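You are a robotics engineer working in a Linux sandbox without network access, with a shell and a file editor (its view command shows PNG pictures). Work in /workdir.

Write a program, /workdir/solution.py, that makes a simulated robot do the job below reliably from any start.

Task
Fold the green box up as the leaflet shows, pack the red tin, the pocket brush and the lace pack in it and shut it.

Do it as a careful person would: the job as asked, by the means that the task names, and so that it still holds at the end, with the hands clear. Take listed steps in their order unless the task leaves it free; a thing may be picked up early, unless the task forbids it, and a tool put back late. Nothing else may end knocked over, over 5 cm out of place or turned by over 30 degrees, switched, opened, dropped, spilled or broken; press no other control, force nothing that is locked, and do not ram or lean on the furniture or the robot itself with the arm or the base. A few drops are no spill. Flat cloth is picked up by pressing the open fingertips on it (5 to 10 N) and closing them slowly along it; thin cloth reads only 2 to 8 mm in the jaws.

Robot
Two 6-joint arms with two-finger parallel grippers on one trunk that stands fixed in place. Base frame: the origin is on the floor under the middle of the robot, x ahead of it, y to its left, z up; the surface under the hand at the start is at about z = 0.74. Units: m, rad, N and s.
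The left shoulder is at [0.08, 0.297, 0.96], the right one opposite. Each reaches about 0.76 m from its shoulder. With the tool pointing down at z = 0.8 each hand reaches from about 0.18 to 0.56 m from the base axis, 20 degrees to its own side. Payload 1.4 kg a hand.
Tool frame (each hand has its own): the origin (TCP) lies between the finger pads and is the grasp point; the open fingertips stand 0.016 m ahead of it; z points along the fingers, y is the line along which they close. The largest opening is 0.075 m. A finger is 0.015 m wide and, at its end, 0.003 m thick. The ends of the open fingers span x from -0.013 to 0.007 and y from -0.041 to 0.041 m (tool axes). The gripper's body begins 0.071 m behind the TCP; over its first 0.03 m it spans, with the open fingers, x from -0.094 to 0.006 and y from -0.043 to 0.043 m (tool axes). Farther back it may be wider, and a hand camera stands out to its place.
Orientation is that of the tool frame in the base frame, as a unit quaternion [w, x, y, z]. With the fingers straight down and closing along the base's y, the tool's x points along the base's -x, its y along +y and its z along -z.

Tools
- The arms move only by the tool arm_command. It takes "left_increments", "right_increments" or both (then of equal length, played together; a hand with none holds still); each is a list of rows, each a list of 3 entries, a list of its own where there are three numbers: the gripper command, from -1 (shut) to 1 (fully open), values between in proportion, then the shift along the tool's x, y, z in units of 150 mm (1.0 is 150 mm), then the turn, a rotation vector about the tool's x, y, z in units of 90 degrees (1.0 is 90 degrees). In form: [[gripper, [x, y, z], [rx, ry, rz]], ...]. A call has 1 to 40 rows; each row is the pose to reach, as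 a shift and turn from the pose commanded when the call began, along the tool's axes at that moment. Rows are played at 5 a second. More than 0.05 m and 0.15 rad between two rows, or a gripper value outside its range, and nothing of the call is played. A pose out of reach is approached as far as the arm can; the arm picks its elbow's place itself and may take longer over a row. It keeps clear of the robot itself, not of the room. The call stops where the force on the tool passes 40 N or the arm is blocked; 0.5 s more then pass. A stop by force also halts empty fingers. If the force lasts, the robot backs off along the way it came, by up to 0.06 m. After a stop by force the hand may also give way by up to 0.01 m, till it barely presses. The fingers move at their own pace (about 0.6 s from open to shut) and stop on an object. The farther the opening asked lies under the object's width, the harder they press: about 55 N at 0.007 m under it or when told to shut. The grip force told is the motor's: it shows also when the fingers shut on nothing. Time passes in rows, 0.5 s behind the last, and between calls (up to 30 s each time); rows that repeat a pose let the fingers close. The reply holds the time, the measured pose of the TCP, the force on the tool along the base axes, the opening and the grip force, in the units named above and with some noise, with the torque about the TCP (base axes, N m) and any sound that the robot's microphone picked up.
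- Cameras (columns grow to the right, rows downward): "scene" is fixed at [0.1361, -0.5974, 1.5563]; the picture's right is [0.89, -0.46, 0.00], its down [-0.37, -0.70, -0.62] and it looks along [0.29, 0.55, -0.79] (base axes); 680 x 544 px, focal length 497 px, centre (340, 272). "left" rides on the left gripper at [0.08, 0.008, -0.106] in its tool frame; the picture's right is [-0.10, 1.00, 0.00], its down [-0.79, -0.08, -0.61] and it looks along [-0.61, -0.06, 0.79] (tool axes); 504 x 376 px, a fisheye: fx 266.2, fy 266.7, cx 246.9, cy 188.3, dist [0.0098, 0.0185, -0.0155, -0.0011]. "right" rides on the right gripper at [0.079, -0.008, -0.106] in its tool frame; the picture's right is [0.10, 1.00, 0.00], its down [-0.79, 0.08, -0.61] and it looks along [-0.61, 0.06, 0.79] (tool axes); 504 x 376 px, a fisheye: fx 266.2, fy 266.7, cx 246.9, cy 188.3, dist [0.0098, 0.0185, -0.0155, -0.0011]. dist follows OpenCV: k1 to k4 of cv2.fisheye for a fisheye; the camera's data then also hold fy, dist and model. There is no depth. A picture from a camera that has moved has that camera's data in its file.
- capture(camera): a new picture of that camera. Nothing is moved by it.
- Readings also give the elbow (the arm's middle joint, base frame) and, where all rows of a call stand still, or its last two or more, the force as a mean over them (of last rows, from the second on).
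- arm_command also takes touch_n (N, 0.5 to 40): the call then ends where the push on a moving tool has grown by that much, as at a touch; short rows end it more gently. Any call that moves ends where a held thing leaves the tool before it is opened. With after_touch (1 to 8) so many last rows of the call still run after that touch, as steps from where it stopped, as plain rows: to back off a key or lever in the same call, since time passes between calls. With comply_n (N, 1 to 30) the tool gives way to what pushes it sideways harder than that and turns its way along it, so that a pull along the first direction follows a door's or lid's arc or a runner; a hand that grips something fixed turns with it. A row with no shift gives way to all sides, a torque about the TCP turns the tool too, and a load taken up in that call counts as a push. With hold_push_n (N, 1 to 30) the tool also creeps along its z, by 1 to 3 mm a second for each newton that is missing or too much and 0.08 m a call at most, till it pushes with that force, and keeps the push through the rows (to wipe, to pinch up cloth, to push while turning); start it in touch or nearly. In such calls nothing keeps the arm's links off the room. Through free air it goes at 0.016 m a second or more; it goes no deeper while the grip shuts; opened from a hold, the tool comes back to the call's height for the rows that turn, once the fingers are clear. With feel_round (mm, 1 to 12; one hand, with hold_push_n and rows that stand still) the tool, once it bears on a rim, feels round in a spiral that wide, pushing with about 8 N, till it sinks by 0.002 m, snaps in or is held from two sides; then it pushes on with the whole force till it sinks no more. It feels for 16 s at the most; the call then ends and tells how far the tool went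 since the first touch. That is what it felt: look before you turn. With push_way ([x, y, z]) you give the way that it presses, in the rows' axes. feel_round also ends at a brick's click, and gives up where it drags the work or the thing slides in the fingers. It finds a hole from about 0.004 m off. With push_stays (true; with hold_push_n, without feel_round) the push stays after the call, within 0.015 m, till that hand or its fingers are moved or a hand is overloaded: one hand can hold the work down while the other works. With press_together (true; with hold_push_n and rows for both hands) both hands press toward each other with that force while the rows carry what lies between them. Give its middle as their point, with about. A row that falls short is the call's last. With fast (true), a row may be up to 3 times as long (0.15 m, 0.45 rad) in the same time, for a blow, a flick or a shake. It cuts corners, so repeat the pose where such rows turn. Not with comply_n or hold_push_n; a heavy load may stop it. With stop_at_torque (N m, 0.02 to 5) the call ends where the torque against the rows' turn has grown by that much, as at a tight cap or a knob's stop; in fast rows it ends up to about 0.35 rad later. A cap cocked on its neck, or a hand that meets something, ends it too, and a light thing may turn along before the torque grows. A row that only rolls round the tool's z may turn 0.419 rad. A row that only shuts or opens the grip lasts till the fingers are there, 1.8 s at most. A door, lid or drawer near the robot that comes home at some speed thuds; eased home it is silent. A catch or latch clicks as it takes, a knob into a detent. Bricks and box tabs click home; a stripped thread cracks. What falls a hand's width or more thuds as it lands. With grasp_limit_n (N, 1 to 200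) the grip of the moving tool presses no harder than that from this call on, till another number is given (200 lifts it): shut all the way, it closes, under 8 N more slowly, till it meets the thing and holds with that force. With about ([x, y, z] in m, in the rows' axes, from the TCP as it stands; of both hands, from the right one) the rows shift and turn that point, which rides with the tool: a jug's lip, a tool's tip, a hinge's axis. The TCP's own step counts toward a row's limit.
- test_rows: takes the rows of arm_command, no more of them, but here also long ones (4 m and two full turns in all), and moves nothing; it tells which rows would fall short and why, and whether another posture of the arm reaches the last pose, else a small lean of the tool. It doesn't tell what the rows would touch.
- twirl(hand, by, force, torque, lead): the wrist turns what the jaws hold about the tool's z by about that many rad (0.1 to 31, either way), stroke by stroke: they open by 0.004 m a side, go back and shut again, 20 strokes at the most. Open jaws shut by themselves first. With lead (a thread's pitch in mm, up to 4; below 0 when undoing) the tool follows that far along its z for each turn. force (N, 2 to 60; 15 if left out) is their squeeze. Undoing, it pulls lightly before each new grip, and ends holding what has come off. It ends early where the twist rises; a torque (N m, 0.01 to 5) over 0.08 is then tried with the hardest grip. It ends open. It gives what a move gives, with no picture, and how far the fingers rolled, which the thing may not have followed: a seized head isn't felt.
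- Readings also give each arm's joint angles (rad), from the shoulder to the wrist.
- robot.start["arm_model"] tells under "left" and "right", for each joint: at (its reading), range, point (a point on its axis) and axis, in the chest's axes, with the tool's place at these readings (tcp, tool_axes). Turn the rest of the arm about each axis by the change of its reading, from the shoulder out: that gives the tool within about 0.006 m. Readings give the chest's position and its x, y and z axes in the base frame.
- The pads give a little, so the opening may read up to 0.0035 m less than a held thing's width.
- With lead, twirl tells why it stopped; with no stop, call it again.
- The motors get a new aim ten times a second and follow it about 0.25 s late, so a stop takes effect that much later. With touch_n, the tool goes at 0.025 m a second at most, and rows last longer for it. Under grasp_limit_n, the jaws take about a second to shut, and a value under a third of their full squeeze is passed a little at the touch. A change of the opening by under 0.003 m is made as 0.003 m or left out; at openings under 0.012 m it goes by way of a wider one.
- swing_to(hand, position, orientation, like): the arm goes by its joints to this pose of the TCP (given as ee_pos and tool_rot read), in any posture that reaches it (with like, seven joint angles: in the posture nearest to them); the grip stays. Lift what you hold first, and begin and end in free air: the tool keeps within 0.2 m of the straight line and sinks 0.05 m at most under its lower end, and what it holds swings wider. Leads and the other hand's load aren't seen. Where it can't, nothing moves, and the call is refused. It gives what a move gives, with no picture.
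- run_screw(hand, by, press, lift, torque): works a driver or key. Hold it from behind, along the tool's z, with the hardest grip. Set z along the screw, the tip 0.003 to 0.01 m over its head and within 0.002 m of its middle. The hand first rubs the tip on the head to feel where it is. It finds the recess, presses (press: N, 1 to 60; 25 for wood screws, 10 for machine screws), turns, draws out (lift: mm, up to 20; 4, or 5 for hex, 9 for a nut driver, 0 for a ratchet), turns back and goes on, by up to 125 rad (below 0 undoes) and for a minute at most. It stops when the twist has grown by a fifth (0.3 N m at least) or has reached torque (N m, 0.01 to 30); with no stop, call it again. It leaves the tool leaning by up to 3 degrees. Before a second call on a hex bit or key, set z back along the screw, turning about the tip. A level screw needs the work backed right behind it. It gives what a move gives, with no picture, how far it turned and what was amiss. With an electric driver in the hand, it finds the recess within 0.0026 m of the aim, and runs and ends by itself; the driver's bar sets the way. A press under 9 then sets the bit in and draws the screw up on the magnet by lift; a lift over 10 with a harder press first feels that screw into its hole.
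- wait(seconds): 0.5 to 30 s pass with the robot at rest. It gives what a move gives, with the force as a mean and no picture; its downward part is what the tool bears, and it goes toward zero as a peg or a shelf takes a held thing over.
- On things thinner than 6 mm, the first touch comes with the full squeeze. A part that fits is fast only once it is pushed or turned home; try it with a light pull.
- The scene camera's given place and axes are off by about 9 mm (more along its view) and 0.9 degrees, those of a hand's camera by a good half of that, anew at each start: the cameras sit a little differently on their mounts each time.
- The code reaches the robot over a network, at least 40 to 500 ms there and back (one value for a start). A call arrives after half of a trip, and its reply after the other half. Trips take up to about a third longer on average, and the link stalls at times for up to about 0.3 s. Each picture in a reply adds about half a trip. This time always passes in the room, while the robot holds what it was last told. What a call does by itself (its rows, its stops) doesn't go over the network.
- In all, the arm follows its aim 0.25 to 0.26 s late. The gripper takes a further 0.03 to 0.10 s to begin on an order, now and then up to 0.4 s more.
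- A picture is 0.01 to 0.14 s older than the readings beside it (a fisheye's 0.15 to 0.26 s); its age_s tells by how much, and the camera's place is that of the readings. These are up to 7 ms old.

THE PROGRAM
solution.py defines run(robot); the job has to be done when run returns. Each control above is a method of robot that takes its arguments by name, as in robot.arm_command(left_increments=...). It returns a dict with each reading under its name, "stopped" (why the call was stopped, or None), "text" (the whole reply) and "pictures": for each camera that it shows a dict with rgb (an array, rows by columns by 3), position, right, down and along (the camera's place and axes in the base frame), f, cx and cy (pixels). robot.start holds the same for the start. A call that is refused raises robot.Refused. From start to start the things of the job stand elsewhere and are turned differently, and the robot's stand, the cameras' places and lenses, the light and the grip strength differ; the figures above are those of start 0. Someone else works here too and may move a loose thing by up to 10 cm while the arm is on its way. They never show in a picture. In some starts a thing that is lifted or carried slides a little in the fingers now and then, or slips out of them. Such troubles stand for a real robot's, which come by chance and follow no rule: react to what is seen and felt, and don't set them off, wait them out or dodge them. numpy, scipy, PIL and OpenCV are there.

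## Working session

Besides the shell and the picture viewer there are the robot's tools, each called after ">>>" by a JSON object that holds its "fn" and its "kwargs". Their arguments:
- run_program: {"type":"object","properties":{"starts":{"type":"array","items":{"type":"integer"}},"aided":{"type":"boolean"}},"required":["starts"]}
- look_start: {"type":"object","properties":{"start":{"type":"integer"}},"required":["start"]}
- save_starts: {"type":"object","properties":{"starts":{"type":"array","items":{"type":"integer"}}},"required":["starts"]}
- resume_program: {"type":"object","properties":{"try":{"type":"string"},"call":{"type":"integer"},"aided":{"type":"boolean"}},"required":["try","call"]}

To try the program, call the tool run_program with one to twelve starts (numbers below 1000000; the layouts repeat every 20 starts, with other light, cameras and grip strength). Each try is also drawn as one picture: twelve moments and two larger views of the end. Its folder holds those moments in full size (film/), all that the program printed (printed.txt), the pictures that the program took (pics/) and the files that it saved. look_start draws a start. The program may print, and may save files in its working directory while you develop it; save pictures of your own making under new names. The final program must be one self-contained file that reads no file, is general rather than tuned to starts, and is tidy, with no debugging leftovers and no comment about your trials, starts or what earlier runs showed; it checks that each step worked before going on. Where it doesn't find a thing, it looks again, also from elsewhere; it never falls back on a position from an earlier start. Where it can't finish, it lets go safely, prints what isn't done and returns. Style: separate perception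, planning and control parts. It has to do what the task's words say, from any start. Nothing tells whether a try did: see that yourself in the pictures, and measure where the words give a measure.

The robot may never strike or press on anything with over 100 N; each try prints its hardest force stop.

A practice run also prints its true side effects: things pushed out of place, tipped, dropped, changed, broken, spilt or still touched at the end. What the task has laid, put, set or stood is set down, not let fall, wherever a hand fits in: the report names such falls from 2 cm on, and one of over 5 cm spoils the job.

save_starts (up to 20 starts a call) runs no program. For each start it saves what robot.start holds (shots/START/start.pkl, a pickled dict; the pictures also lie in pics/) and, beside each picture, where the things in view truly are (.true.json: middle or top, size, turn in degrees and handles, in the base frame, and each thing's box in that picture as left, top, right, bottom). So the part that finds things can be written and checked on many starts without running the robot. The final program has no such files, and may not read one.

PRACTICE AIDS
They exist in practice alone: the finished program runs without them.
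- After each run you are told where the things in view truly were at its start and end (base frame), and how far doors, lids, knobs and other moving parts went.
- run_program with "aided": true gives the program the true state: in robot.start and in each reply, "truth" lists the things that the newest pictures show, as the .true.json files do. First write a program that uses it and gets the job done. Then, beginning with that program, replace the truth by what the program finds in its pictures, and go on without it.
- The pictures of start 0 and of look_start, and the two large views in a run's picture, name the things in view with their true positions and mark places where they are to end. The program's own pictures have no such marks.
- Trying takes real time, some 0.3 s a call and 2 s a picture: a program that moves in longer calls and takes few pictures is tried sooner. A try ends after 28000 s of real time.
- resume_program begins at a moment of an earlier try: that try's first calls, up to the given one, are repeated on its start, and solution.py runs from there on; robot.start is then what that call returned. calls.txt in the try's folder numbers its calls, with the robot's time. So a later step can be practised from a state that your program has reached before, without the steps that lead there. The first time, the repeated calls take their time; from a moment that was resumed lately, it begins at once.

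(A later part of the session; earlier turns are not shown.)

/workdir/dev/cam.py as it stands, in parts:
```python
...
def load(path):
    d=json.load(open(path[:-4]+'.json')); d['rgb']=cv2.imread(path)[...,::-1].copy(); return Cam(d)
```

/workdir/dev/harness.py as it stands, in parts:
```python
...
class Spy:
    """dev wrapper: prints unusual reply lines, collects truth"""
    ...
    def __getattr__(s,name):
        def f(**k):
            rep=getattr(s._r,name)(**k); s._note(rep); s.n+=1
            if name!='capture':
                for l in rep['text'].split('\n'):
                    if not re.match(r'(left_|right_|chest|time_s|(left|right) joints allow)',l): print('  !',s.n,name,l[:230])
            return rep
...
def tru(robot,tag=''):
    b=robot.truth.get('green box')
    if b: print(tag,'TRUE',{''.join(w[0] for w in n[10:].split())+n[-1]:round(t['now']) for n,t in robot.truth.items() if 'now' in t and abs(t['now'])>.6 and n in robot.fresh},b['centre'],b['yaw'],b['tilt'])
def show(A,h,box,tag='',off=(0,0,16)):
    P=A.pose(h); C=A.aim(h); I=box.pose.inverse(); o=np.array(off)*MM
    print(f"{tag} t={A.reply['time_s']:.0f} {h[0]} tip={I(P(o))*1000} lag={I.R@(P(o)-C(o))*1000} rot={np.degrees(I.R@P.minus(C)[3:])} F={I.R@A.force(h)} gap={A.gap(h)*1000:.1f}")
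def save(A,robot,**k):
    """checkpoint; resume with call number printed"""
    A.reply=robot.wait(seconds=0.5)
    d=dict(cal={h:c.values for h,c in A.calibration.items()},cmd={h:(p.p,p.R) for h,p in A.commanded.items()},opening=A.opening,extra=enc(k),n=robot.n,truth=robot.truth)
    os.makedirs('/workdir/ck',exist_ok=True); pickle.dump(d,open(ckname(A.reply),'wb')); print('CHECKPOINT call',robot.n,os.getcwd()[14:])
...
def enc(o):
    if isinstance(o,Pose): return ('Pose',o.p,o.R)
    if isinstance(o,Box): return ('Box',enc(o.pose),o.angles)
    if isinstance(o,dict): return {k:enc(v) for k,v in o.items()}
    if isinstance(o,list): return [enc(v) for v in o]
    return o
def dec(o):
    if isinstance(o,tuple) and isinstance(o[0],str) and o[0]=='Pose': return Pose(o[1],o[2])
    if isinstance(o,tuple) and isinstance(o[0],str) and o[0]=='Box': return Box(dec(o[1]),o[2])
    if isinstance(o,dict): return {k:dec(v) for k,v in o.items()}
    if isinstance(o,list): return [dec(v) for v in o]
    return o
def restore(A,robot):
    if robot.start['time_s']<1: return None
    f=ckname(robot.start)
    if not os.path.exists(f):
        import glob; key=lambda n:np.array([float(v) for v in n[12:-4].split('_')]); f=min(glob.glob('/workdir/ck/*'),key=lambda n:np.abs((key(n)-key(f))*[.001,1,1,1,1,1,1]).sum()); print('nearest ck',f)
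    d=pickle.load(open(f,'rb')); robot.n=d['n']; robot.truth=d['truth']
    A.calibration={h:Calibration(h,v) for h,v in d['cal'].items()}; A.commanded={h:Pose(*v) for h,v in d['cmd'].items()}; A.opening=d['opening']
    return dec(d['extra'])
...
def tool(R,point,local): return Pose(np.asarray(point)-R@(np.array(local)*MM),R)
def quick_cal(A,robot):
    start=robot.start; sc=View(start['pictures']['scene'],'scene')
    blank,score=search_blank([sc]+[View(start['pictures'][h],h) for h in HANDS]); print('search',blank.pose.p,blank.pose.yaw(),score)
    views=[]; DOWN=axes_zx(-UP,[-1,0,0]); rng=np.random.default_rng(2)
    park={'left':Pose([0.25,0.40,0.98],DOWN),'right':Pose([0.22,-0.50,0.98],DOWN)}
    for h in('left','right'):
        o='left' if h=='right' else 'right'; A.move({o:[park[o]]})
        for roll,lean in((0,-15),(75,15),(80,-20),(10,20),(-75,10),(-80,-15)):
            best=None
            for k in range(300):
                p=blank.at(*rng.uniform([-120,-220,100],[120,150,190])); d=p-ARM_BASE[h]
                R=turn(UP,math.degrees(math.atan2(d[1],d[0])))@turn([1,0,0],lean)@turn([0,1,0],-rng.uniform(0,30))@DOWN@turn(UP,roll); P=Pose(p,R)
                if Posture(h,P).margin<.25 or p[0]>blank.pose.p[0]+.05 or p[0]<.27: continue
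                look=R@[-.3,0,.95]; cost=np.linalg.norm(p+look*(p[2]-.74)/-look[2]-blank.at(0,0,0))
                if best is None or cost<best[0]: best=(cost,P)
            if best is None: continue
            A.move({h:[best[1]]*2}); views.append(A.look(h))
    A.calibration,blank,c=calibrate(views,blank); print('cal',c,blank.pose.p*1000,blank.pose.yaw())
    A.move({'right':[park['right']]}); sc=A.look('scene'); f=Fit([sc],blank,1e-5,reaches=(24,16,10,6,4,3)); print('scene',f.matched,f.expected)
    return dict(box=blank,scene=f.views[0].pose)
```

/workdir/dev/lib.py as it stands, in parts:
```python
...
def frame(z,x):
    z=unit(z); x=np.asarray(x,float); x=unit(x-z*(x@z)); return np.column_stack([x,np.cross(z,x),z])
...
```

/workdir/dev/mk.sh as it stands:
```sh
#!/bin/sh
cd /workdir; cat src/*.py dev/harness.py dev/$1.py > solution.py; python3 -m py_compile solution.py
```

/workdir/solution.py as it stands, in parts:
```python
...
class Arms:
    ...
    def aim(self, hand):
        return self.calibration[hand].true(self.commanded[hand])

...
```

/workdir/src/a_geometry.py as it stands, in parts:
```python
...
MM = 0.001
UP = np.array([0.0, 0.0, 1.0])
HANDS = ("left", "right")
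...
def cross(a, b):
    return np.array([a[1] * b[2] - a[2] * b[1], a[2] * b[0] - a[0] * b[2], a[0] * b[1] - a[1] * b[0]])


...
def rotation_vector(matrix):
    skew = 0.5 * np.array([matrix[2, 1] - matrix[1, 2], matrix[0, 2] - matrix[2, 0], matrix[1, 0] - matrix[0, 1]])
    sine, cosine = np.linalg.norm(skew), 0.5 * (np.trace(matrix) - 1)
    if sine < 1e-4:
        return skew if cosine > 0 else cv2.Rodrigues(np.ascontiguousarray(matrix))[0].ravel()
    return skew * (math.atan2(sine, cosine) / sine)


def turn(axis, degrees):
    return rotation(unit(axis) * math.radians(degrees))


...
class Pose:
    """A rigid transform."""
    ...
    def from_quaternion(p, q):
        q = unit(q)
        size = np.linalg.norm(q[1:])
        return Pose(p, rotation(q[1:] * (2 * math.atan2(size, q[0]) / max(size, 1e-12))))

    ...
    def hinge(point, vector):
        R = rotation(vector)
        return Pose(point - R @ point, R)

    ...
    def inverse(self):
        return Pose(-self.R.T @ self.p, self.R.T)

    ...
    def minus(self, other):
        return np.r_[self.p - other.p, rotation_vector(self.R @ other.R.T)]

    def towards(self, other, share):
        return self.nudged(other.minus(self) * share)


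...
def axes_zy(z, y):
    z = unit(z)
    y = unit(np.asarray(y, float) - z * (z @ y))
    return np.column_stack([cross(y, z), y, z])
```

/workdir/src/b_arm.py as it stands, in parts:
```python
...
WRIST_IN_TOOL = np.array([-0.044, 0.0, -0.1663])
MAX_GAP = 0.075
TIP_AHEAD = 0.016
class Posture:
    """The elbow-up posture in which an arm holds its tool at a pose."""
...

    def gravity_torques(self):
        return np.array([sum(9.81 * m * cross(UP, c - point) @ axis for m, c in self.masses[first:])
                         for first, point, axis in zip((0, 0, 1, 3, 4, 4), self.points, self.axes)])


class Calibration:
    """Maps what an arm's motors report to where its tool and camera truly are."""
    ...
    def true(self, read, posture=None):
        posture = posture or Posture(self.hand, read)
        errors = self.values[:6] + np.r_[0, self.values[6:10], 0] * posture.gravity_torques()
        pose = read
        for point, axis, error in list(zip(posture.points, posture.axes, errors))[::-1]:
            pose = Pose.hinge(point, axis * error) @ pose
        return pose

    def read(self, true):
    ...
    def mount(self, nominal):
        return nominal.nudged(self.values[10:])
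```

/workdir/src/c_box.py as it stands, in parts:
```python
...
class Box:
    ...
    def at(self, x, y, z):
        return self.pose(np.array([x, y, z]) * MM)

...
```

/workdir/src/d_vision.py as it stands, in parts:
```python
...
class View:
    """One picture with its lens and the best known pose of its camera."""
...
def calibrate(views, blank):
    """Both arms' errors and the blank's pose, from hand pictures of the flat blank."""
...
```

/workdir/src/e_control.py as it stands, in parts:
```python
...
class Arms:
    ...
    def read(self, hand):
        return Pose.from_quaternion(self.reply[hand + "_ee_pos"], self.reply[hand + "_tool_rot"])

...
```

```bash
cd /workdir; cat > dev/all.py <<'E'
import glob
for f in sorted(glob.glob('/workdir/src/*.py'))+['/workdir/dev/harness.py']: exec(compile(open(f).read(),f,'exec'))
E
python3 - <<'E'
exec(open('/workdir/dev/all.py').read())
np.set_printoptions(precision=2)
log=pickle.load(open(sorted(glob.glob('/workdir/runs/*'))[-1]+'/log.pkl','rb')); T=[];D=[]
for r,c,F,M,q in log:
    r,c=dec(r),dec(c); p=Posture('right',r); J=np.array([np.r_[cross(a,r.p-pt),a] for a,pt in zip(p.axes,p.points)])
    T.append(J@np.r_[F,M]); D.append(np.linalg.solve(J.T,r.minus(c)))
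T=np.array(T);D=np.array(D)
for j in range(6):
    k=np.polyfit(D[:,j],T[:,j],1); print(j,k,np.std(np.polyval(k,D[:,j])-T[:,j]),np.ptp(T[:,j]), (D[:,j]@T[:,j])/(D[:,j]@D[:,j]))
E
```

```text
0 [60.16 -0.08] 0.1999514346176997 3.3985959999999995 59.62925371950526
1 [74.46 -1.13] 1.1398215558312372 10.098918172952501 90.14498602002226
2 [64.22 -0.23] 0.4472578781631258 3.0960081529977144 71.72976836087723
3 [8.59 0.32] 0.41560278249098503 2.2101873336440523 11.63729433782687
4 [ 8.82 -0.02] 0.15591409167096443 1.304483098684379 8.620304620374359
5 [10.81  0.07] 0.08197580794669776 0.6831133507716036 9.660347880310459
```

```bash
cd /workdir; python3 - <<'E'
s=open('src/b_arm.py').read()
s=s.replace("MAX_GAP = 0.075","JOINT_STIFFNESS = np.array([70.0, 80.0, 75.0, 10.0, 9.5, 10.0])\nMAX_GAP = 0.075")
s=s.replace("""    def gravity_torques(self):""","""    def torques(self, wrench, origin):
        return np.array([axis @ (wrench[3:] + cross(origin - point, wrench[:3]))
                         for point, axis in zip(self.points, self.axes)])

    def turned(self, pose, changes):
        for point, axis, change in list(zip(self.points, self.axes, changes))[::-1]:
            pose = Pose.hinge(point, axis * change) @ pose
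        return pose

    def gravity_torques(self):""")
s=s.replace("""        errors = self.values[:6] + np.r_[0, self.values[6:10], 0] * posture.gravity_torques()
        pose = read
        for point, axis, error in list(zip(posture.points, posture.axes, errors))[::-1]:
            pose = Pose.hinge(point, axis * error) @ pose
        return pose
""","""        return posture.turned(read, self.values[:6] + np.r_[0, self.values[6:10], 0] * posture.gravity_torques())
""")
open('src/b_arm.py','w').write(s)
E
cat > src/e_control.py <<'E'
# =============================================================================
# Control
# =============================================================================

class Way:
    """A waypoint: a true tool pose, the opening (None keeps it) and the wrench that the tool exerts there."""

    def __init__(self, pose, opening=None, wrench=None):
        self.pose, self.opening = pose, opening
        self.wrench = np.zeros(6) if wrench is None else wrench

    def pushing(self, force, at):
        """The same waypoint with a force exerted at a point of the tool (mm)."""
        force = np.asarray(force, float)
        return Way(self.pose, self.opening, self.wrench + np.r_[force, cross(self.pose.R @ at * MM, force)])


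def place(R, point, at=(0, 0, 16), opening=None):
    """The waypoint that puts a point of the tool (mm) on a point of the room."""
    return Way(Pose(np.asarray(point) - R @ at * MM, R), opening)


class Arms:
    """Both arms, moved by true tool poses in the base frame."""

    def __init__(self, robot):
        self.robot, self.reply = robot, robot.start
        self.calibration = {hand: Calibration(hand) for hand in HANDS}
        self.commanded = {hand: self.read(hand) for hand in HANDS}
        self.way = {hand: Way(self.pose(hand), self.gap(hand)) for hand in HANDS}

    def read(self, hand):
        return Pose.from_quaternion(self.reply[hand + "_ee_pos"], self.reply[hand + "_tool_rot"])

    def pose(self, hand):
        return self.calibration[hand].true(self.read(hand))

    def gap(self, hand):
        return self.reply[hand + "_finger_gap"]

    def force(self, hand):
        return np.array(self.reply.get(hand + "_mean force", self.reply[hand + "_contact_force"]))

    def recalibrate(self, calibration):
        self.calibration = calibration
        for hand in HANDS:
            self.way[hand] = Way(calibration[hand].true(self.commanded[hand]), self.way[hand].opening)

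    def command(self, hand, way):
        """The motor pose that holds a waypoint: the soft joints are wound up to give its wrench."""
        read = self.calibration[hand].read(way.pose)
        if not way.wrench.any():
            return read
        posture = Posture(hand, read)
        return posture.turned(read, posture.torques(way.wrench, read.p) / JOINT_STIFFNESS)

    def rows(self, hand, path):
        start = self.commanded[hand]
        return [[min(1.0, max(-1.0, 2 * way.opening / MAX_GAP - 1)), (start.R.T @ (pose.p - start.p) / 0.15).tolist(),
                 (rotation_vector(start.R.T @ pose.R) / (math.pi / 2)).tolist()] for pose, way in path]

    def interpolate(self, hand, ways, step):
        path = [(self.commanded[hand], self.way[hand])]
        for way in ways:
            begin = path[-1][1]
            opening = begin.opening if way.opening is None else way.opening
            changes = np.array([way.pose.minus(begin.pose), self.command(hand, way).minus(path[-1][0])])
            count = max(1, math.ceil(np.linalg.norm(changes[:, :3], axis=1).max() / step - 1e-6),
                        math.ceil(np.linalg.norm(changes[:, 3:], axis=1).max() / min(0.13, step * 10)))
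            for share in np.arange(1, count + 1) / count:
                between = Way(begin.pose.towards(way.pose, share), begin.opening + (opening - begin.opening) * share,
                              begin.wrench + (way.wrench - begin.wrench) * share)
                path.append((self.command(hand, between), between))
        return path[1:]

    def move(self, ways, step=0.04, **options):
        """Moves the hands through their waypoints together. Returns why it stopped, if it did."""
        paths = {hand: self.interpolate(hand, own, step) for hand, own in ways.items()}
        count = max(map(len, paths.values()))
        paths = {hand: path + path[-1:] * (count - len(path)) for hand, path in paths.items()}
        for first in range(0, count, 40):
            part = {hand: path[first:first + 40] for hand, path in paths.items()}
            self.reply = self.robot.arm_command(
                **{hand + "_increments": self.rows(hand, path) for hand, path in part.items()}, **options)
            for hand, path in part.items():
                self.commanded[hand], self.way[hand] = path[-1]
                if self.reply["stopped"]:
                    self.commanded[hand], self.way[hand] = self.read(hand), Way(self.pose(hand), self.gap(hand))
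            if self.reply["stopped"]:
                return self.reply["stopped"]
        return None

    def look(self, name):
        view = View(self.robot.capture(camera=name)["pictures"][name], name)
        if name in HANDS:
            view.read, arm = self.read(name), self.calibration[name]
            view.pose = arm.true(view.read) @ arm.mount(view.read.inverse() @ view.given)
        return view


E
python3 - <<'E'
s=open('/workdir/dev/harness.py').read()
s=s.replace("(left_|right_|chest|","(stops so far|left_|right_|chest|")
s=s.replace("C=A.aim(h)","C=A.way[h].pose")
s=s.replace("opening=A.opening,","opening={h:w.opening for h,w in A.way.items()},way={h:(enc(w.pose),w.opening,w.wrench) for h,w in A.way.items()},")
s=s.replace("; A.opening=d['opening']","""
    A.way={h:Way(dec(d['way'][h][0]),*d['way'][h][1:]) if 'way' in d else Way(A.calibration[h].true(A.commanded[h]),d['opening'][h]) for h in HANDS}""")
s=s.replace("A.move({o:[park[o]]})","A.move({o:[Way(park[o])]})").replace("A.move({h:[best[1]]*2})","A.move({h:[Way(best[1])]*2})").replace("[park['right']]","[Way(park['right'])]")
s=s.replace("A.calibration,blank,c=calibrate(views,blank);","cal,blank,c=calibrate(views,blank); A.recalibrate(cal);")
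open('/workdir/dev/harness.py','w').write(s)
E
cat > dev/x1.py <<'E'
def run(robot):
    robot=Spy(robot); A=Arms(robot); S=restore(A,robot)
    box=S['box']; h='right'; s=-1
    R0=max([axes_zy(-UP,box.way(k,0,0)) for k in(1,-1)],key=lambda R:Posture(h,tool(R,box.at(s*120,0,0),(0,0,16))).margin)
    k=np.sign(R0[:,1]@box.way(s,0,0))   # tool y sign of the outer finger
    def P(tilt,gap,z,x,g=None,fi=0,fo=0):
        R=turn(box.way(0,-s,0),tilt)@R0
        return place(R,box.at(s*x,0,z),(0,-k*gap/2,16),(gap if g is None else g)*MM).pushing(-UP*fi,(0,-k*gap/2,16)).pushing(-UP*fo,(0,k*gap/2,16))
    def sh(tag): 
        show(A,h,box,tag,(0,-k*A.gap(h)*500,16)); print('    outer',box.pose.inverse()(A.pose(h)([0,k*A.gap(h)/2,.016]))*1000,A.reply['right_finger_force'],box.pose.R.T@A.reply['right_torque']*100)
    A.move({h:[P(-3,75,100,77),P(-3,75,20,77)]})
    A.move({h:[P(-2.5,75,3,77),P(-2.5,75,3,77,fi=20,fo=4)]},step=.005); sh('down')
    A.way[h].opening=0
    A.move({h:[P(-2.5,72,3,77,0,20,4)]*2},step=.002,grasp_limit_n=12); sh('pinch'); A.look(h);tru(robot)
    for t in(5,15,25,35,45):
        A.move({h:[P(t,A.gap(h)*1000,3,78,0,22)]},step=.003); sh(f'rock {t}'); A.look(h);tru(robot)
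        if A.gap(h)<.04: break
    save(A,robot,**S)
    A.move({h:[P(t,75,3,70,fi=10)]*3},step=.004); A.look(h);tru(robot,'let go')
E
dev/mk.sh x1
```

```text
(no output)
```

>>> {"fn": "resume_program", "kwargs": {"try": "005_start14", "call": 29, "aided": true}}

```text
start 14: the program ran to its end; ended at 77 s after 15 calls; force stops 0; side effects: wj box is still touched; picture: runs/011_start14/film.png
truly, at the start (base frame, m): green box middle [0.362, -0.159, 0.741], turned 175.0 degrees; red tin middle [0.261, 0.217, 0.757], turned -117.0 degrees; green box inside top [0.362, -0.161, 0.743], turned 175.0 degrees; pocket brush middle [0.337, 0.178, 0.758], turned -117.0 degrees; lace pack middle [0.408, 0.142, 0.756], turned -117.0 degrees; goods board middle [0.328, 0.183, 0.744], turned -117.0 degrees; green box right side middle [0.242, -0.148, 0.741], turned to -0.0 degrees (shut 90.0, open 0.0); green box right front ear middle [0.252, -0.041, 0.741], turned to -0.0 degrees (shut 90.0, open 0.0); green box front wall middle [0.373, -0.049, 0.741], turned to -0.0 degrees (shut 90.0, open 0.0); green box right back ear middle [0.232, -0.255, 0.741], turned to 0.0 degrees (shut 90.0, open 0.0); green box back wall middle [0.352, -0.269, 0.741], turned to -0.0 degrees (shut 90.0, open 0.0); green box wall top middle [0.376, -0.017, 0.741], turned to -0.0 degrees (shut 90.0, open 0.0); green box inner wall middle [0.379, 0.015, 0.741], turned to -0.0 degrees (shut 90.0, open 0.0); green box left side middle [0.482, -0.171, 0.741], turned to 0.0 degrees (shut 90.0, open 0.0); green box left front ear middle [0.492, -0.063, 0.741], turned to -0.0 degrees (shut 90.0, open 0.0); green box left back ear middle [0.472, -0.278, 0.741], turned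 to 0.0 degrees (shut 90.0, open 0.0)
truly, at the end (base frame, m): green box middle [0.364, -0.157, 0.741], turned 175.0 degrees; red tin middle [0.261, 0.217, 0.757], turned -117.0 degrees; green box inside top [0.364, -0.159, 0.743], turned 175.0 degrees; pocket brush middle [0.337, 0.178, 0.758], turned -117.0 degrees; lace pack middle [0.408, 0.142, 0.756], turned -117.0 degrees; green box left side middle [0.484, -0.169, 0.744], turned to 5.2 degrees (shut 90.0, open 0.0); green box left front ear middle [0.494, -0.062, 0.744], turned to 0.0 degrees (shut 90.0, open 0.0); green box left back ear middle [0.474, -0.276, 0.744], turned to 0.0 degrees (shut 90.0, open 0.0); green box front wall middle [0.374, -0.047, 0.742], turned to 0.0 degrees (shut 90.0, open 0.0); green box back wall middle [0.353, -0.268, 0.741], turned to 0.0 degrees (shut 90.0, open 0.0); green box wall top middle [0.377, -0.015, 0.742], turned to -0.0 degrees (shut 90.0, open 0.0); green box inner wall middle [0.38, 0.017, 0.742], turned to -0.0 degrees (shut 90.0, open 0.0); green box left lid wing middle [0.452, -0.386, 0.742], turned to 0.0 degrees (shut 90.0, open 0.0); green box right side middle [0.244, -0.146, 0.742], turned to 0.0 degrees (shut 90.0, open 0.0); leaflet middle [0.694, -0.089, 0.873], turned -95.0 degrees; green box lid middle [0.343, -0.373, 0.742], turned to -0.0 degrees (shut 90.0, open 0.0)
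truly, parts that move: green box right side turns from 90 (shut) to 0 (open) degrees: -0 at the start, -0 to -0 on the way, 0 at the end; green box right front ear turns from 90 (shut) to 0 (open) degrees: -0 at the start, -0 to 0.1 on the way, 0.1 at the end; green box front wall turns from 90 (shut) to 0 (open) degrees: -0 at the start, -0 to -0 on the way, 0 at the end; green box right back ear turns from 90 (shut) to 0 (open) degrees: 0 at the start, 0 to 0 on the way, 0 at the end; green box back wall turns from 90 (shut) to 0 (open) degrees: -0 at the start, -0 to -0 on the way, 0 at the end; green box wall top turns from 90 (shut) to 0 (open) degrees: -0 at the start, -0 to -0 on the way, -0 at the end; green box inner wall turns from 90 (shut) to 0 (open) degrees: -0 at the start, -0 to -0 on the way, -0 at the end; green box left side turns from 90 (shut) to 0 (open) degrees: 0 at the start, 0 to 21.2 on the way, 5.2 at the end
down t=57 r tip=[-76.9  -0.5   0.5] lag=[ 0.1 -0.5 -2.5] rot=[-0.3 -0.1 -0.2] F=[ 0.7  1.  23.2] gap=75.0
    outer [-151.8   -0.3   -2.9] 0.3 [ -5.4 -62.6   2. ]
pinch t=58 r tip=[-78.7  -0.7   0.2] lag=[-1.  -0.7 -2.7] rot=[-0.4  0.  -0.2] F=[-0.7 -1.2 24.5] gap=70.6
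    outer [-149.2   -0.5   -2.8] 14.5 [  6.8 -78.7  -2. ]
 TRUE {} [0.364, -0.159, 0.741] 174.0 0
rock 5 t=60 r tip=[-77.6  -1.3   1.3] lag=[ 0.6 -1.3 -1.7] rot=[-0.9 -0.4 -0.1] F=[-1.4 -1.4 21.6] gap=70.2
    outer [-147.6   -1.1    6.9] 12.9 [   5.5 -100.9   -6. ]
 TRUE {'lse': 9} [0.364, -0.159, 0.741] 174.0 0
rock 15 t=64 r tip=[-75.4  -0.8   1.2] lag=[ 3.1 -0.8 -1.9] rot=[-0.9 -0.9  0.1] F=[-3.5 -0.8 20.8] gap=69.3
    outer [-142.6   -0.6   18.1] 6.9 [  2.2 -97.1  -2. ]
 TRUE {'lse': 21} [0.364, -0.159, 0.741] 174.0 0
rock 25 t=66 r tip=[-80.3   1.    1. ] lag=[10.1  1.  -7.8] rot=[-0.5 -2.3 -0.3] F=[ 0.4 -1.2 20.9] gap=41.8
    outer [-118.9    1.3   17.2] 0.1 [  6.9 -39.6  -6. ]
 TRUE {'lse': 5} [0.365, -0.159, 0.741] 174.0 0
rock 35 t=70 r tip=[-81.8  -0.3  -0.2] lag=[ 13.3  -0.3 -15.2] rot=[-0.5 -3.8  0.6] F=[-0.7  0.6 18.4] gap=0.0
    outer [-81.8  -0.3  -0.2] 42.9 [1.5 7.1 7. ]
 TRUE {'lse': 5} [0.368, -0.159, 0.741] 174.0 0
CHECKPOINT call 42 011_start14
let go TRUE {'lse': 5} [0.364, -0.157, 0.741] 175.0 0
```

```bash
cd /workdir
cat > dev/x1.py <<'E'
def run(robot):
    robot=Spy(robot); A=Arms(robot); S=restore(A,robot)
    box=S['box']; h='right'; s=-1
    R0=max([axes_zy(-UP,box.way(k,0,0)) for k in(1,-1)],key=lambda R:Posture(h,tool(R,box.at(s*120,0,0),(0,0,16))).margin)
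    k=np.sign(R0[:,1]@box.way(s,0,0))   # tool y sign of the outer finger
    def P(tilt,gap,z,x,g=None,fi=0,fo=0):
        R=turn(box.way(0,-s,0),tilt)@R0
        return place(R,box.at(s*x,0,z),(0,-k*gap/2,16),(gap if g is None else g)*MM).pushing(-UP*fi,(0,-k*gap/2,16)).pushing(-UP*fo,(0,k*gap/2,16))
    def sh(tag): 
        I=box.pose.inverse(); print(tag,'inner',I(A.pose(h)([0,-k*A.gap(h)/2,.016]))*1000,'outer',I(A.pose(h)([0,k*A.gap(h)/2,.016]))*1000,A.gap(h),A.reply['right_finger_force'],I.R@A.force(h),I.R@A.reply['right_torque']*100,end=' '); A.look(h); tru(robot)
    A.move({h:[P(-3,75,100,77),P(-3,75,20,77)]})
    A.move({h:[P(-2.5,75,3,77),P(-2.5,75,3,77,fi=16,fo=4)]},step=.005)
    A.move({h:[P(-2.5,72,3,77,69,16,4)]*2+[P(4,70,3,79,66,20),P(11,68,3,81,63,20),P(18,66,3,83,63,20),P(25,64,3,84,60,20),P(32,62,3,85,57,20),P(39,60,3,86,57,20),P(46,58,3,87,54,20)]},step=.02); sh('rocked')
    A.move({h:[P(46,75,6,80)]},step=.01); sh('let go')
    A.move({h:[P(0,75,10,80),P(-2,75,3,80,fi=10)]},step=.01); sh('regrip')
    save(A,robot,**S)
    for g in(60,45,30,15,0):
        A.move({h:[P(0,max(g,3),3,84+(75-g)/12,g,fi=10)]},step=.003); sh(f'close {g}')
    for t in(0,15,30):
        R=turn(box.way(0,-s,0),t)@R0
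        A.move({h:[place(R,box.at(s*91.5,0,1.5),(0,0,20)).pushing(-UP*2,(0,0,16))]},step=.005); sh(f'bend {t}')
    A.move({h:[place(R0,box.at(s*91.5,0,1.5),(0,0,22),0.06)]*2},step=.01); sh('free')
    robot.wait(seconds=20); sh('later')
E
dev/mk.sh x1
```

```text
(no output)
```

>>> {"fn": "resume_program", "kwargs": {"try": "005_start14", "call": 29, "aided": true}}

```text
start 14: the program ran to its end; ended at 105 s after 29 calls; force stops 1, the hardest at 40 N; side effects: none; picture: runs/012_start14/film.png
truly, at the start (base frame, m): green box middle [0.362, -0.159, 0.741], turned 175.0 degrees; red tin middle [0.261, 0.217, 0.757], turned -117.0 degrees; green box inside top [0.362, -0.161, 0.743], turned 175.0 degrees; pocket brush middle [0.337, 0.178, 0.758], turned -117.0 degrees; lace pack middle [0.408, 0.142, 0.756], turned -117.0 degrees; goods board middle [0.328, 0.183, 0.744], turned -117.0 degrees; green box right side middle [0.242, -0.148, 0.741], turned to -0.0 degrees (shut 90.0, open 0.0); green box right front ear middle [0.252, -0.041, 0.741], turned to -0.0 degrees (shut 90.0, open 0.0); green box front wall middle [0.373, -0.049, 0.741], turned to -0.0 degrees (shut 90.0, open 0.0); green box right back ear middle [0.232, -0.255, 0.741], turned to 0.0 degrees (shut 90.0, open 0.0); green box back wall middle [0.352, -0.269, 0.741], turned to -0.0 degrees (shut 90.0, open 0.0); green box wall top middle [0.376, -0.017, 0.741], turned to -0.0 degrees (shut 90.0, open 0.0); green box inner wall middle [0.379, 0.015, 0.741], turned to -0.0 degrees (shut 90.0, open 0.0); green box left side middle [0.482, -0.171, 0.741], turned to 0.0 degrees (shut 90.0, open 0.0); green box left front ear middle [0.492, -0.063, 0.741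], turned to -0.0 degrees (shut 90.0, open 0.0); green box left back ear middle [0.472, -0.278, 0.741], turned to 0.0 degrees (shut 90.0, open 0.0)
truly, at the end (base frame, m): green box middle [0.316, -0.165, 0.742], turned -180.0 degrees; red tin middle [0.261, 0.217, 0.757], turned -117.0 degrees; green box inside top [0.316, -0.167, 0.743], turned -180.0 degrees; pocket brush middle [0.337, 0.178, 0.758], turned -117.0 degrees; lace pack middle [0.408, 0.142, 0.756], turned -117.0 degrees; green box left side middle [0.436, -0.164, 0.742], turned to 1.8 degrees (shut 90.0, open 0.0); green box left back ear middle [0.437, -0.272, 0.743], turned to 0.2 degrees (shut 90.0, open 0.0); green box left front ear middle [0.435, -0.057, 0.743], turned to 0.2 degrees (shut 90.0, open 0.0); green box back wall middle [0.316, -0.276, 0.742], turned to 0.0 degrees (shut 90.0, open 0.0); green box front wall middle [0.315, -0.054, 0.742], turned to 0.0 degrees (shut 90.0, open 0.0); green box wall top middle [0.315, -0.022, 0.742], turned to -0.0 degrees (shut 90.0, open 0.0); green box inner wall middle [0.315, 0.01, 0.742], turned to -0.0 degrees (shut 90.0, open 0.0); green box left lid wing middle [0.427, -0.384, 0.742], turned to 0.1 degrees (shut 90.0, open 0.0); green box right side middle [0.195, -0.166, 0.742], turned to 0.0 degrees (shut 90.0, open 0.0); green box lid middle [0.317, -0.381, 0.742], turned to -0.0 degrees (shut 90.0, open 0.0); leaflet middle [0.694, -0.089, 0.873], turned -95.0 degrees
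truly, parts that move: green box right side turns from 90 (shut) to 0 (open) degrees: -0 at the start, -0 to -0 on the way, 0 at the end; green box right front ear turns from 90 (shut) to 0 (open) degrees: -0 at the start, -0 to -0 on the way, 0 at the end; green box front wall turns from 90 (shut) to 0 (open) degrees: -0 at the start, -0 to 0.1 on the way, 0 at the end; green box right back ear turns from 90 (shut) to 0 (open) degrees: 0 at the start, 0 to 0 on the way, 0 at the end; green box back wall turns from 90 (shut) to 0 (open) degrees: -0 at the start, -0 to -0 on the way, 0 at the end; green box wall top turns from 90 (shut) to 0 (open) degrees: -0 at the start, -0 to -0 on the way, -0 at the end; green box inner wall turns from 90 (shut) to 0 (open) degrees: -0 at the start, -0 to -0 on the way, -0 at the end; green box left side turns from 90 (shut) to 0 (open) degrees: 0 at the start, 0 to 6.1 on the way, 1.8 at the end
  ! 32 arm_command stopped in row 7 (right hand): the force on the tool passed its limit at 40 N (the readings are from after the stop); the commanded pose is now the measured one
rocked inner [-88.   -0.4   5.9] outer [-145.7   -0.5   21.4] 0.0598 0.0 [-0.7  0.2 -0.2] [ 5.6  5.4 -2. ]  TRUE {'lse': 2} [0.358, -0.159, 0.742] 175.0 0
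let go inner [-79.6  -2.3   6.6] outer [-130.6   -0.9   58.3] 0.0726 0.1 [-2.2 -2.6 -0.9] [ 3.7 -9.8 -6. ]  TRUE {'lse': 2} [0.356, -0.159, 0.741] 175.0 0
regrip inner [-73.9  -4.4   2.1] outer [-148.5   -4.2   -1.4] 0.0747 0.1 [ 5.   0.8 11. ] [ 6.1 39.6  2. ]  TRUE {'lse': 2} [0.356, -0.159, 0.742] 175.0 0
CHECKPOINT call 38 012_start14
close 60 inner [-81.9  -6.1   2.4] outer [-142.6   -5.9    1.7] 0.0607 4.6 [-4.5 -2.2 11.5] [  2.4 -45.9   7. ]  TRUE {'lse': 4} [0.356, -0.159, 0.741] 175.0 0
close 45 inner [-92.   -7.3   3.4] outer [-137.4   -7.3    3.9] 0.0454 3.4 [-2.  -2.4 10.8] [ -0.6 -32.1  -2. ]  TRUE {'lse': 6} [0.352, -0.158, 0.741] 176.0 0
close 30 inner [-99.3  -8.4   2.4] outer [-129.4   -8.5    3.4] 0.0301 0.1 [-3.9 -0.7 10.4] [  0.5 -20.   -1. ]  TRUE {} [0.344, -0.159, 0.742] 177.0 0
close 15 inner [-100.5   -8.3    2.2] outer [-115.    -8.3    2.6] 0.0145 0.1 [-3.9 -0.9 11.4] [ -0.8 -16.1   1. ]  TRUE {} [0.345, -0.159, 0.742] 177.0 0
close 0 inner [-100.3   -8.2    2.2] outer [-100.3   -8.2    2.2] 0.0 43.2 [-2.1 -0.6 10.5] [ 6.3 -3.5  1. ]  TRUE {} [0.346, -0.159, 0.742] 177.0 0
bend 0 inner [-96.4  -5.1   3.4] outer [-96.4  -5.1   3.4] 0.0 42.7 [0.4 0.4 1. ] [ 1.1 12.1  2. ]  TRUE {} [0.343, -0.161, 0.741] 177.0 0
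bend 15 inner [-94.1  -5.6   3.9] outer [-94.1  -5.6   3.9] 0.0 42.9 [-2.5 -0.3  0.6] [-4.1  1.7  5. ]  TRUE {} [0.34, -0.161, 0.742] 177.0 0
bend 30 inner [-91.7  -5.7   4.7] outer [-91.7  -5.7   4.7] 0.0 42.9 [-4.1 -1.3  0.7] [ 3.7 -9.8 10. ]  TRUE {} [0.339, -0.162, 0.742] 177.0 0
free inner [-56.4  -2.1   5. ] outer [-116.7   -1.9    4.3] 0.0603 0.1 [5.3 2.6 1.4] [ 3.8  2.3 -6. ]  TRUE {'lse': 2} [0.316, -0.165, 0.742] -180.0 0
later inner [-56.4  -2.1   5. ] outer [-116.7   -1.9    4.3] 0.0603 0.1 [5.3 2.6 1.4] [ 3.8  2.3 -6. ]  TRUE {'lse': 2} [0.316, -0.165, 0.742] -180.0 0
```

```bash
cd /workdir; ls -la . src dev runs ck; wc -l src/* dev/*
```

```text
.:
total 88
drwxr-xr-x 11 agent agent  4096 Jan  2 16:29 .
drwxr-xr-x 22 root  root   4096 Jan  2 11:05 ..
drwxr-xr-x  2 agent agent  4096 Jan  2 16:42 __pycache__
drwxr-xr-x  2 agent agent  4096 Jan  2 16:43 ck
drwxr-xr-x  2 agent agent  4096 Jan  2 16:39 dev
drwxr-xr-x  2 agent agent  4096 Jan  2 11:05 pics
drwxr-xr-x 14 agent agent  4096 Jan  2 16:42 runs
drwxr-xr-x 22 agent agent  4096 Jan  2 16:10 shots
-rw-r--r--  1 agent agent 37120 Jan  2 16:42 solution.py
drwxr-xr-x  2 agent agent  4096 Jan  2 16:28 src
drwxr-xr-x  3 agent agent  4096 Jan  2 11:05 start0
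drwxr-xr-x  2 agent agent  4096 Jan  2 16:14 v

ck:
total 64
drwxr-xr-x  2 agent agent 4096 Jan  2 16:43 .
drwxr-xr-x 11 agent agent 4096 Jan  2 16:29 ..
-rw-r--r--  1 agent agent 5502 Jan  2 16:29 49.0_0.249_0.398_0.979_0.215_-0.503_0.979.pkl
-rw-r--r--  1 agent agent 5692 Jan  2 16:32 65.3_0.249_0.398_0.979_0.468_-0.167_0.773.pkl
-rw-r--r--  1 agent agent 5692 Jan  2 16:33 65.8_0.249_0.398_0.979_0.467_-0.167_0.774.pkl
-rw-r--r--  1 agent agent 6278 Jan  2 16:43 66.5_0.249_0.398_0.979_0.475_-0.165_0.757.pkl
-rw-r--r--  1 agent agent 6280 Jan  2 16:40 71.4_0.249_0.398_0.979_0.437_-0.165_0.753.pkl
-rw-r--r--  1 agent agent 5692 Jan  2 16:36 74.4_0.249_0.398_0.979_0.479_-0.162_0.757.pkl
-rw-r--r--  1 agent agent 5739 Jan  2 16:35 76.3_0.249_0.398_0.979_0.452_-0.163_0.756.pkl

dev:
total 84
drwxr-xr-x  2 agent agent 4096 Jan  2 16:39 .
drwxr-xr-x 11 agent agent 4096 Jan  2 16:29 ..
-rw-r--r--  1 agent agent 1050 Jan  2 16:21 a3.py
-rw-r--r--  1 agent agent 2310 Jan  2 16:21 a4.py
-rw-r--r--  1 agent agent 2998 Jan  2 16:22 a5.py
-rw-r--r--  1 agent agent 2755 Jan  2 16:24 a6.py
-rw-r--r--  1 agent agent  899 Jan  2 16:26 a7.py
-rw-r--r--  1 agent agent  128 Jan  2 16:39 all.py
-rw-r--r--  1 agent agent 1323 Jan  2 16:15 cam.py
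-rw-r--r--  1 agent agent  986 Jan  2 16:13 e1.py
-rw-r--r--  1 agent agent 1489 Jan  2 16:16 e2.py
-rw-r--r--  1 agent agent 1192 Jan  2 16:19 e3.py
-rw-r--r--  1 agent agent 5429 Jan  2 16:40 harness.py
-rw-r--r--  1 agent agent 4135 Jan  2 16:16 lib.py
-rwxr-xr-x  1 agent agent  110 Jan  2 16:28 mk.sh
-rw-r--r--  1 agent agent 5403 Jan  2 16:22 model.py
-rw-r--r--  1 agent agent  460 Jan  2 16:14 mont.py
-rw-r--r--  1 agent agent 1702 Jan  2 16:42 x1.py

runs:
total 56
drwxr-xr-x 14 agent agent 4096 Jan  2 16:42 .
drwxr-xr-x 11 agent agent 4096 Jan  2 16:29 ..
drwxr-xr-x  4 agent agent 4096 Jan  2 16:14 002_start0
drwxr-xr-x  4 agent agent 4096 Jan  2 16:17 003_start0
drwxr-xr-x  4 agent agent 4096 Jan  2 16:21 004_start13
drwxr-xr-x  4 agent agent 4096 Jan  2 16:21 004_start14
drwxr-xr-x  4 agent agent 4096 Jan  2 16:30 005_start14
drwxr-xr-x  4 agent agent 4096 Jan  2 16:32 006_start14
drwxr-xr-x  4 agent agent 4096 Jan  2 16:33 007_start14
drwxr-xr-x  4 agent agent 4096 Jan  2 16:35 008_start14
drwxr-xr-x  4 agent agent 4096 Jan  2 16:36 009_start14
drwxr-xr-x  3 agent agent 4096 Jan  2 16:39 010_start14
drwxr-xr-x  4 agent agent 4096 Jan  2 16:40 011_start14
drwxr-xr-x  4 agent agent 4096 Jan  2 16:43 012_start14

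src:
total 48
drwxr-xr-x  2 agent agent  4096 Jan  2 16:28 .
drwxr-xr-x 11 agent agent  4096 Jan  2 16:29 ..
-rw-r--r--  1 agent agent  3006 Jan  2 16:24 a_geometry.py
-rw-r--r--  1 agent agent  3805 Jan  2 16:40 b_arm.py
-rw-r--r--  1 agent agent  5005 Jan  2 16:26 c_box.py
-rw-r--r--  1 agent agent 13343 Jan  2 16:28 d_vision.py
-rw-r--r--  1 agent agent  4830 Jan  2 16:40 e_control.py
  113 src/a_geometry.py
   80 src/b_arm.py
  112 src/c_box.py
  241 src/d_vision.py
  100 src/e_control.py
   15 dev/a3.py
   30 dev/a4.py
   48 dev/a5.py
   40 dev/a6.py
   13 dev/a7.py
    2 dev/all.py
   26 dev/cam.py
   22 dev/e1.py
   29 dev/e2.py
   20 dev/e3.py
   79 dev/harness.py
   72 dev/lib.py
    2 dev/mk.sh
   85 dev/model.py
    8 dev/mont.py
   23 dev/x1.py
 1160 total
```

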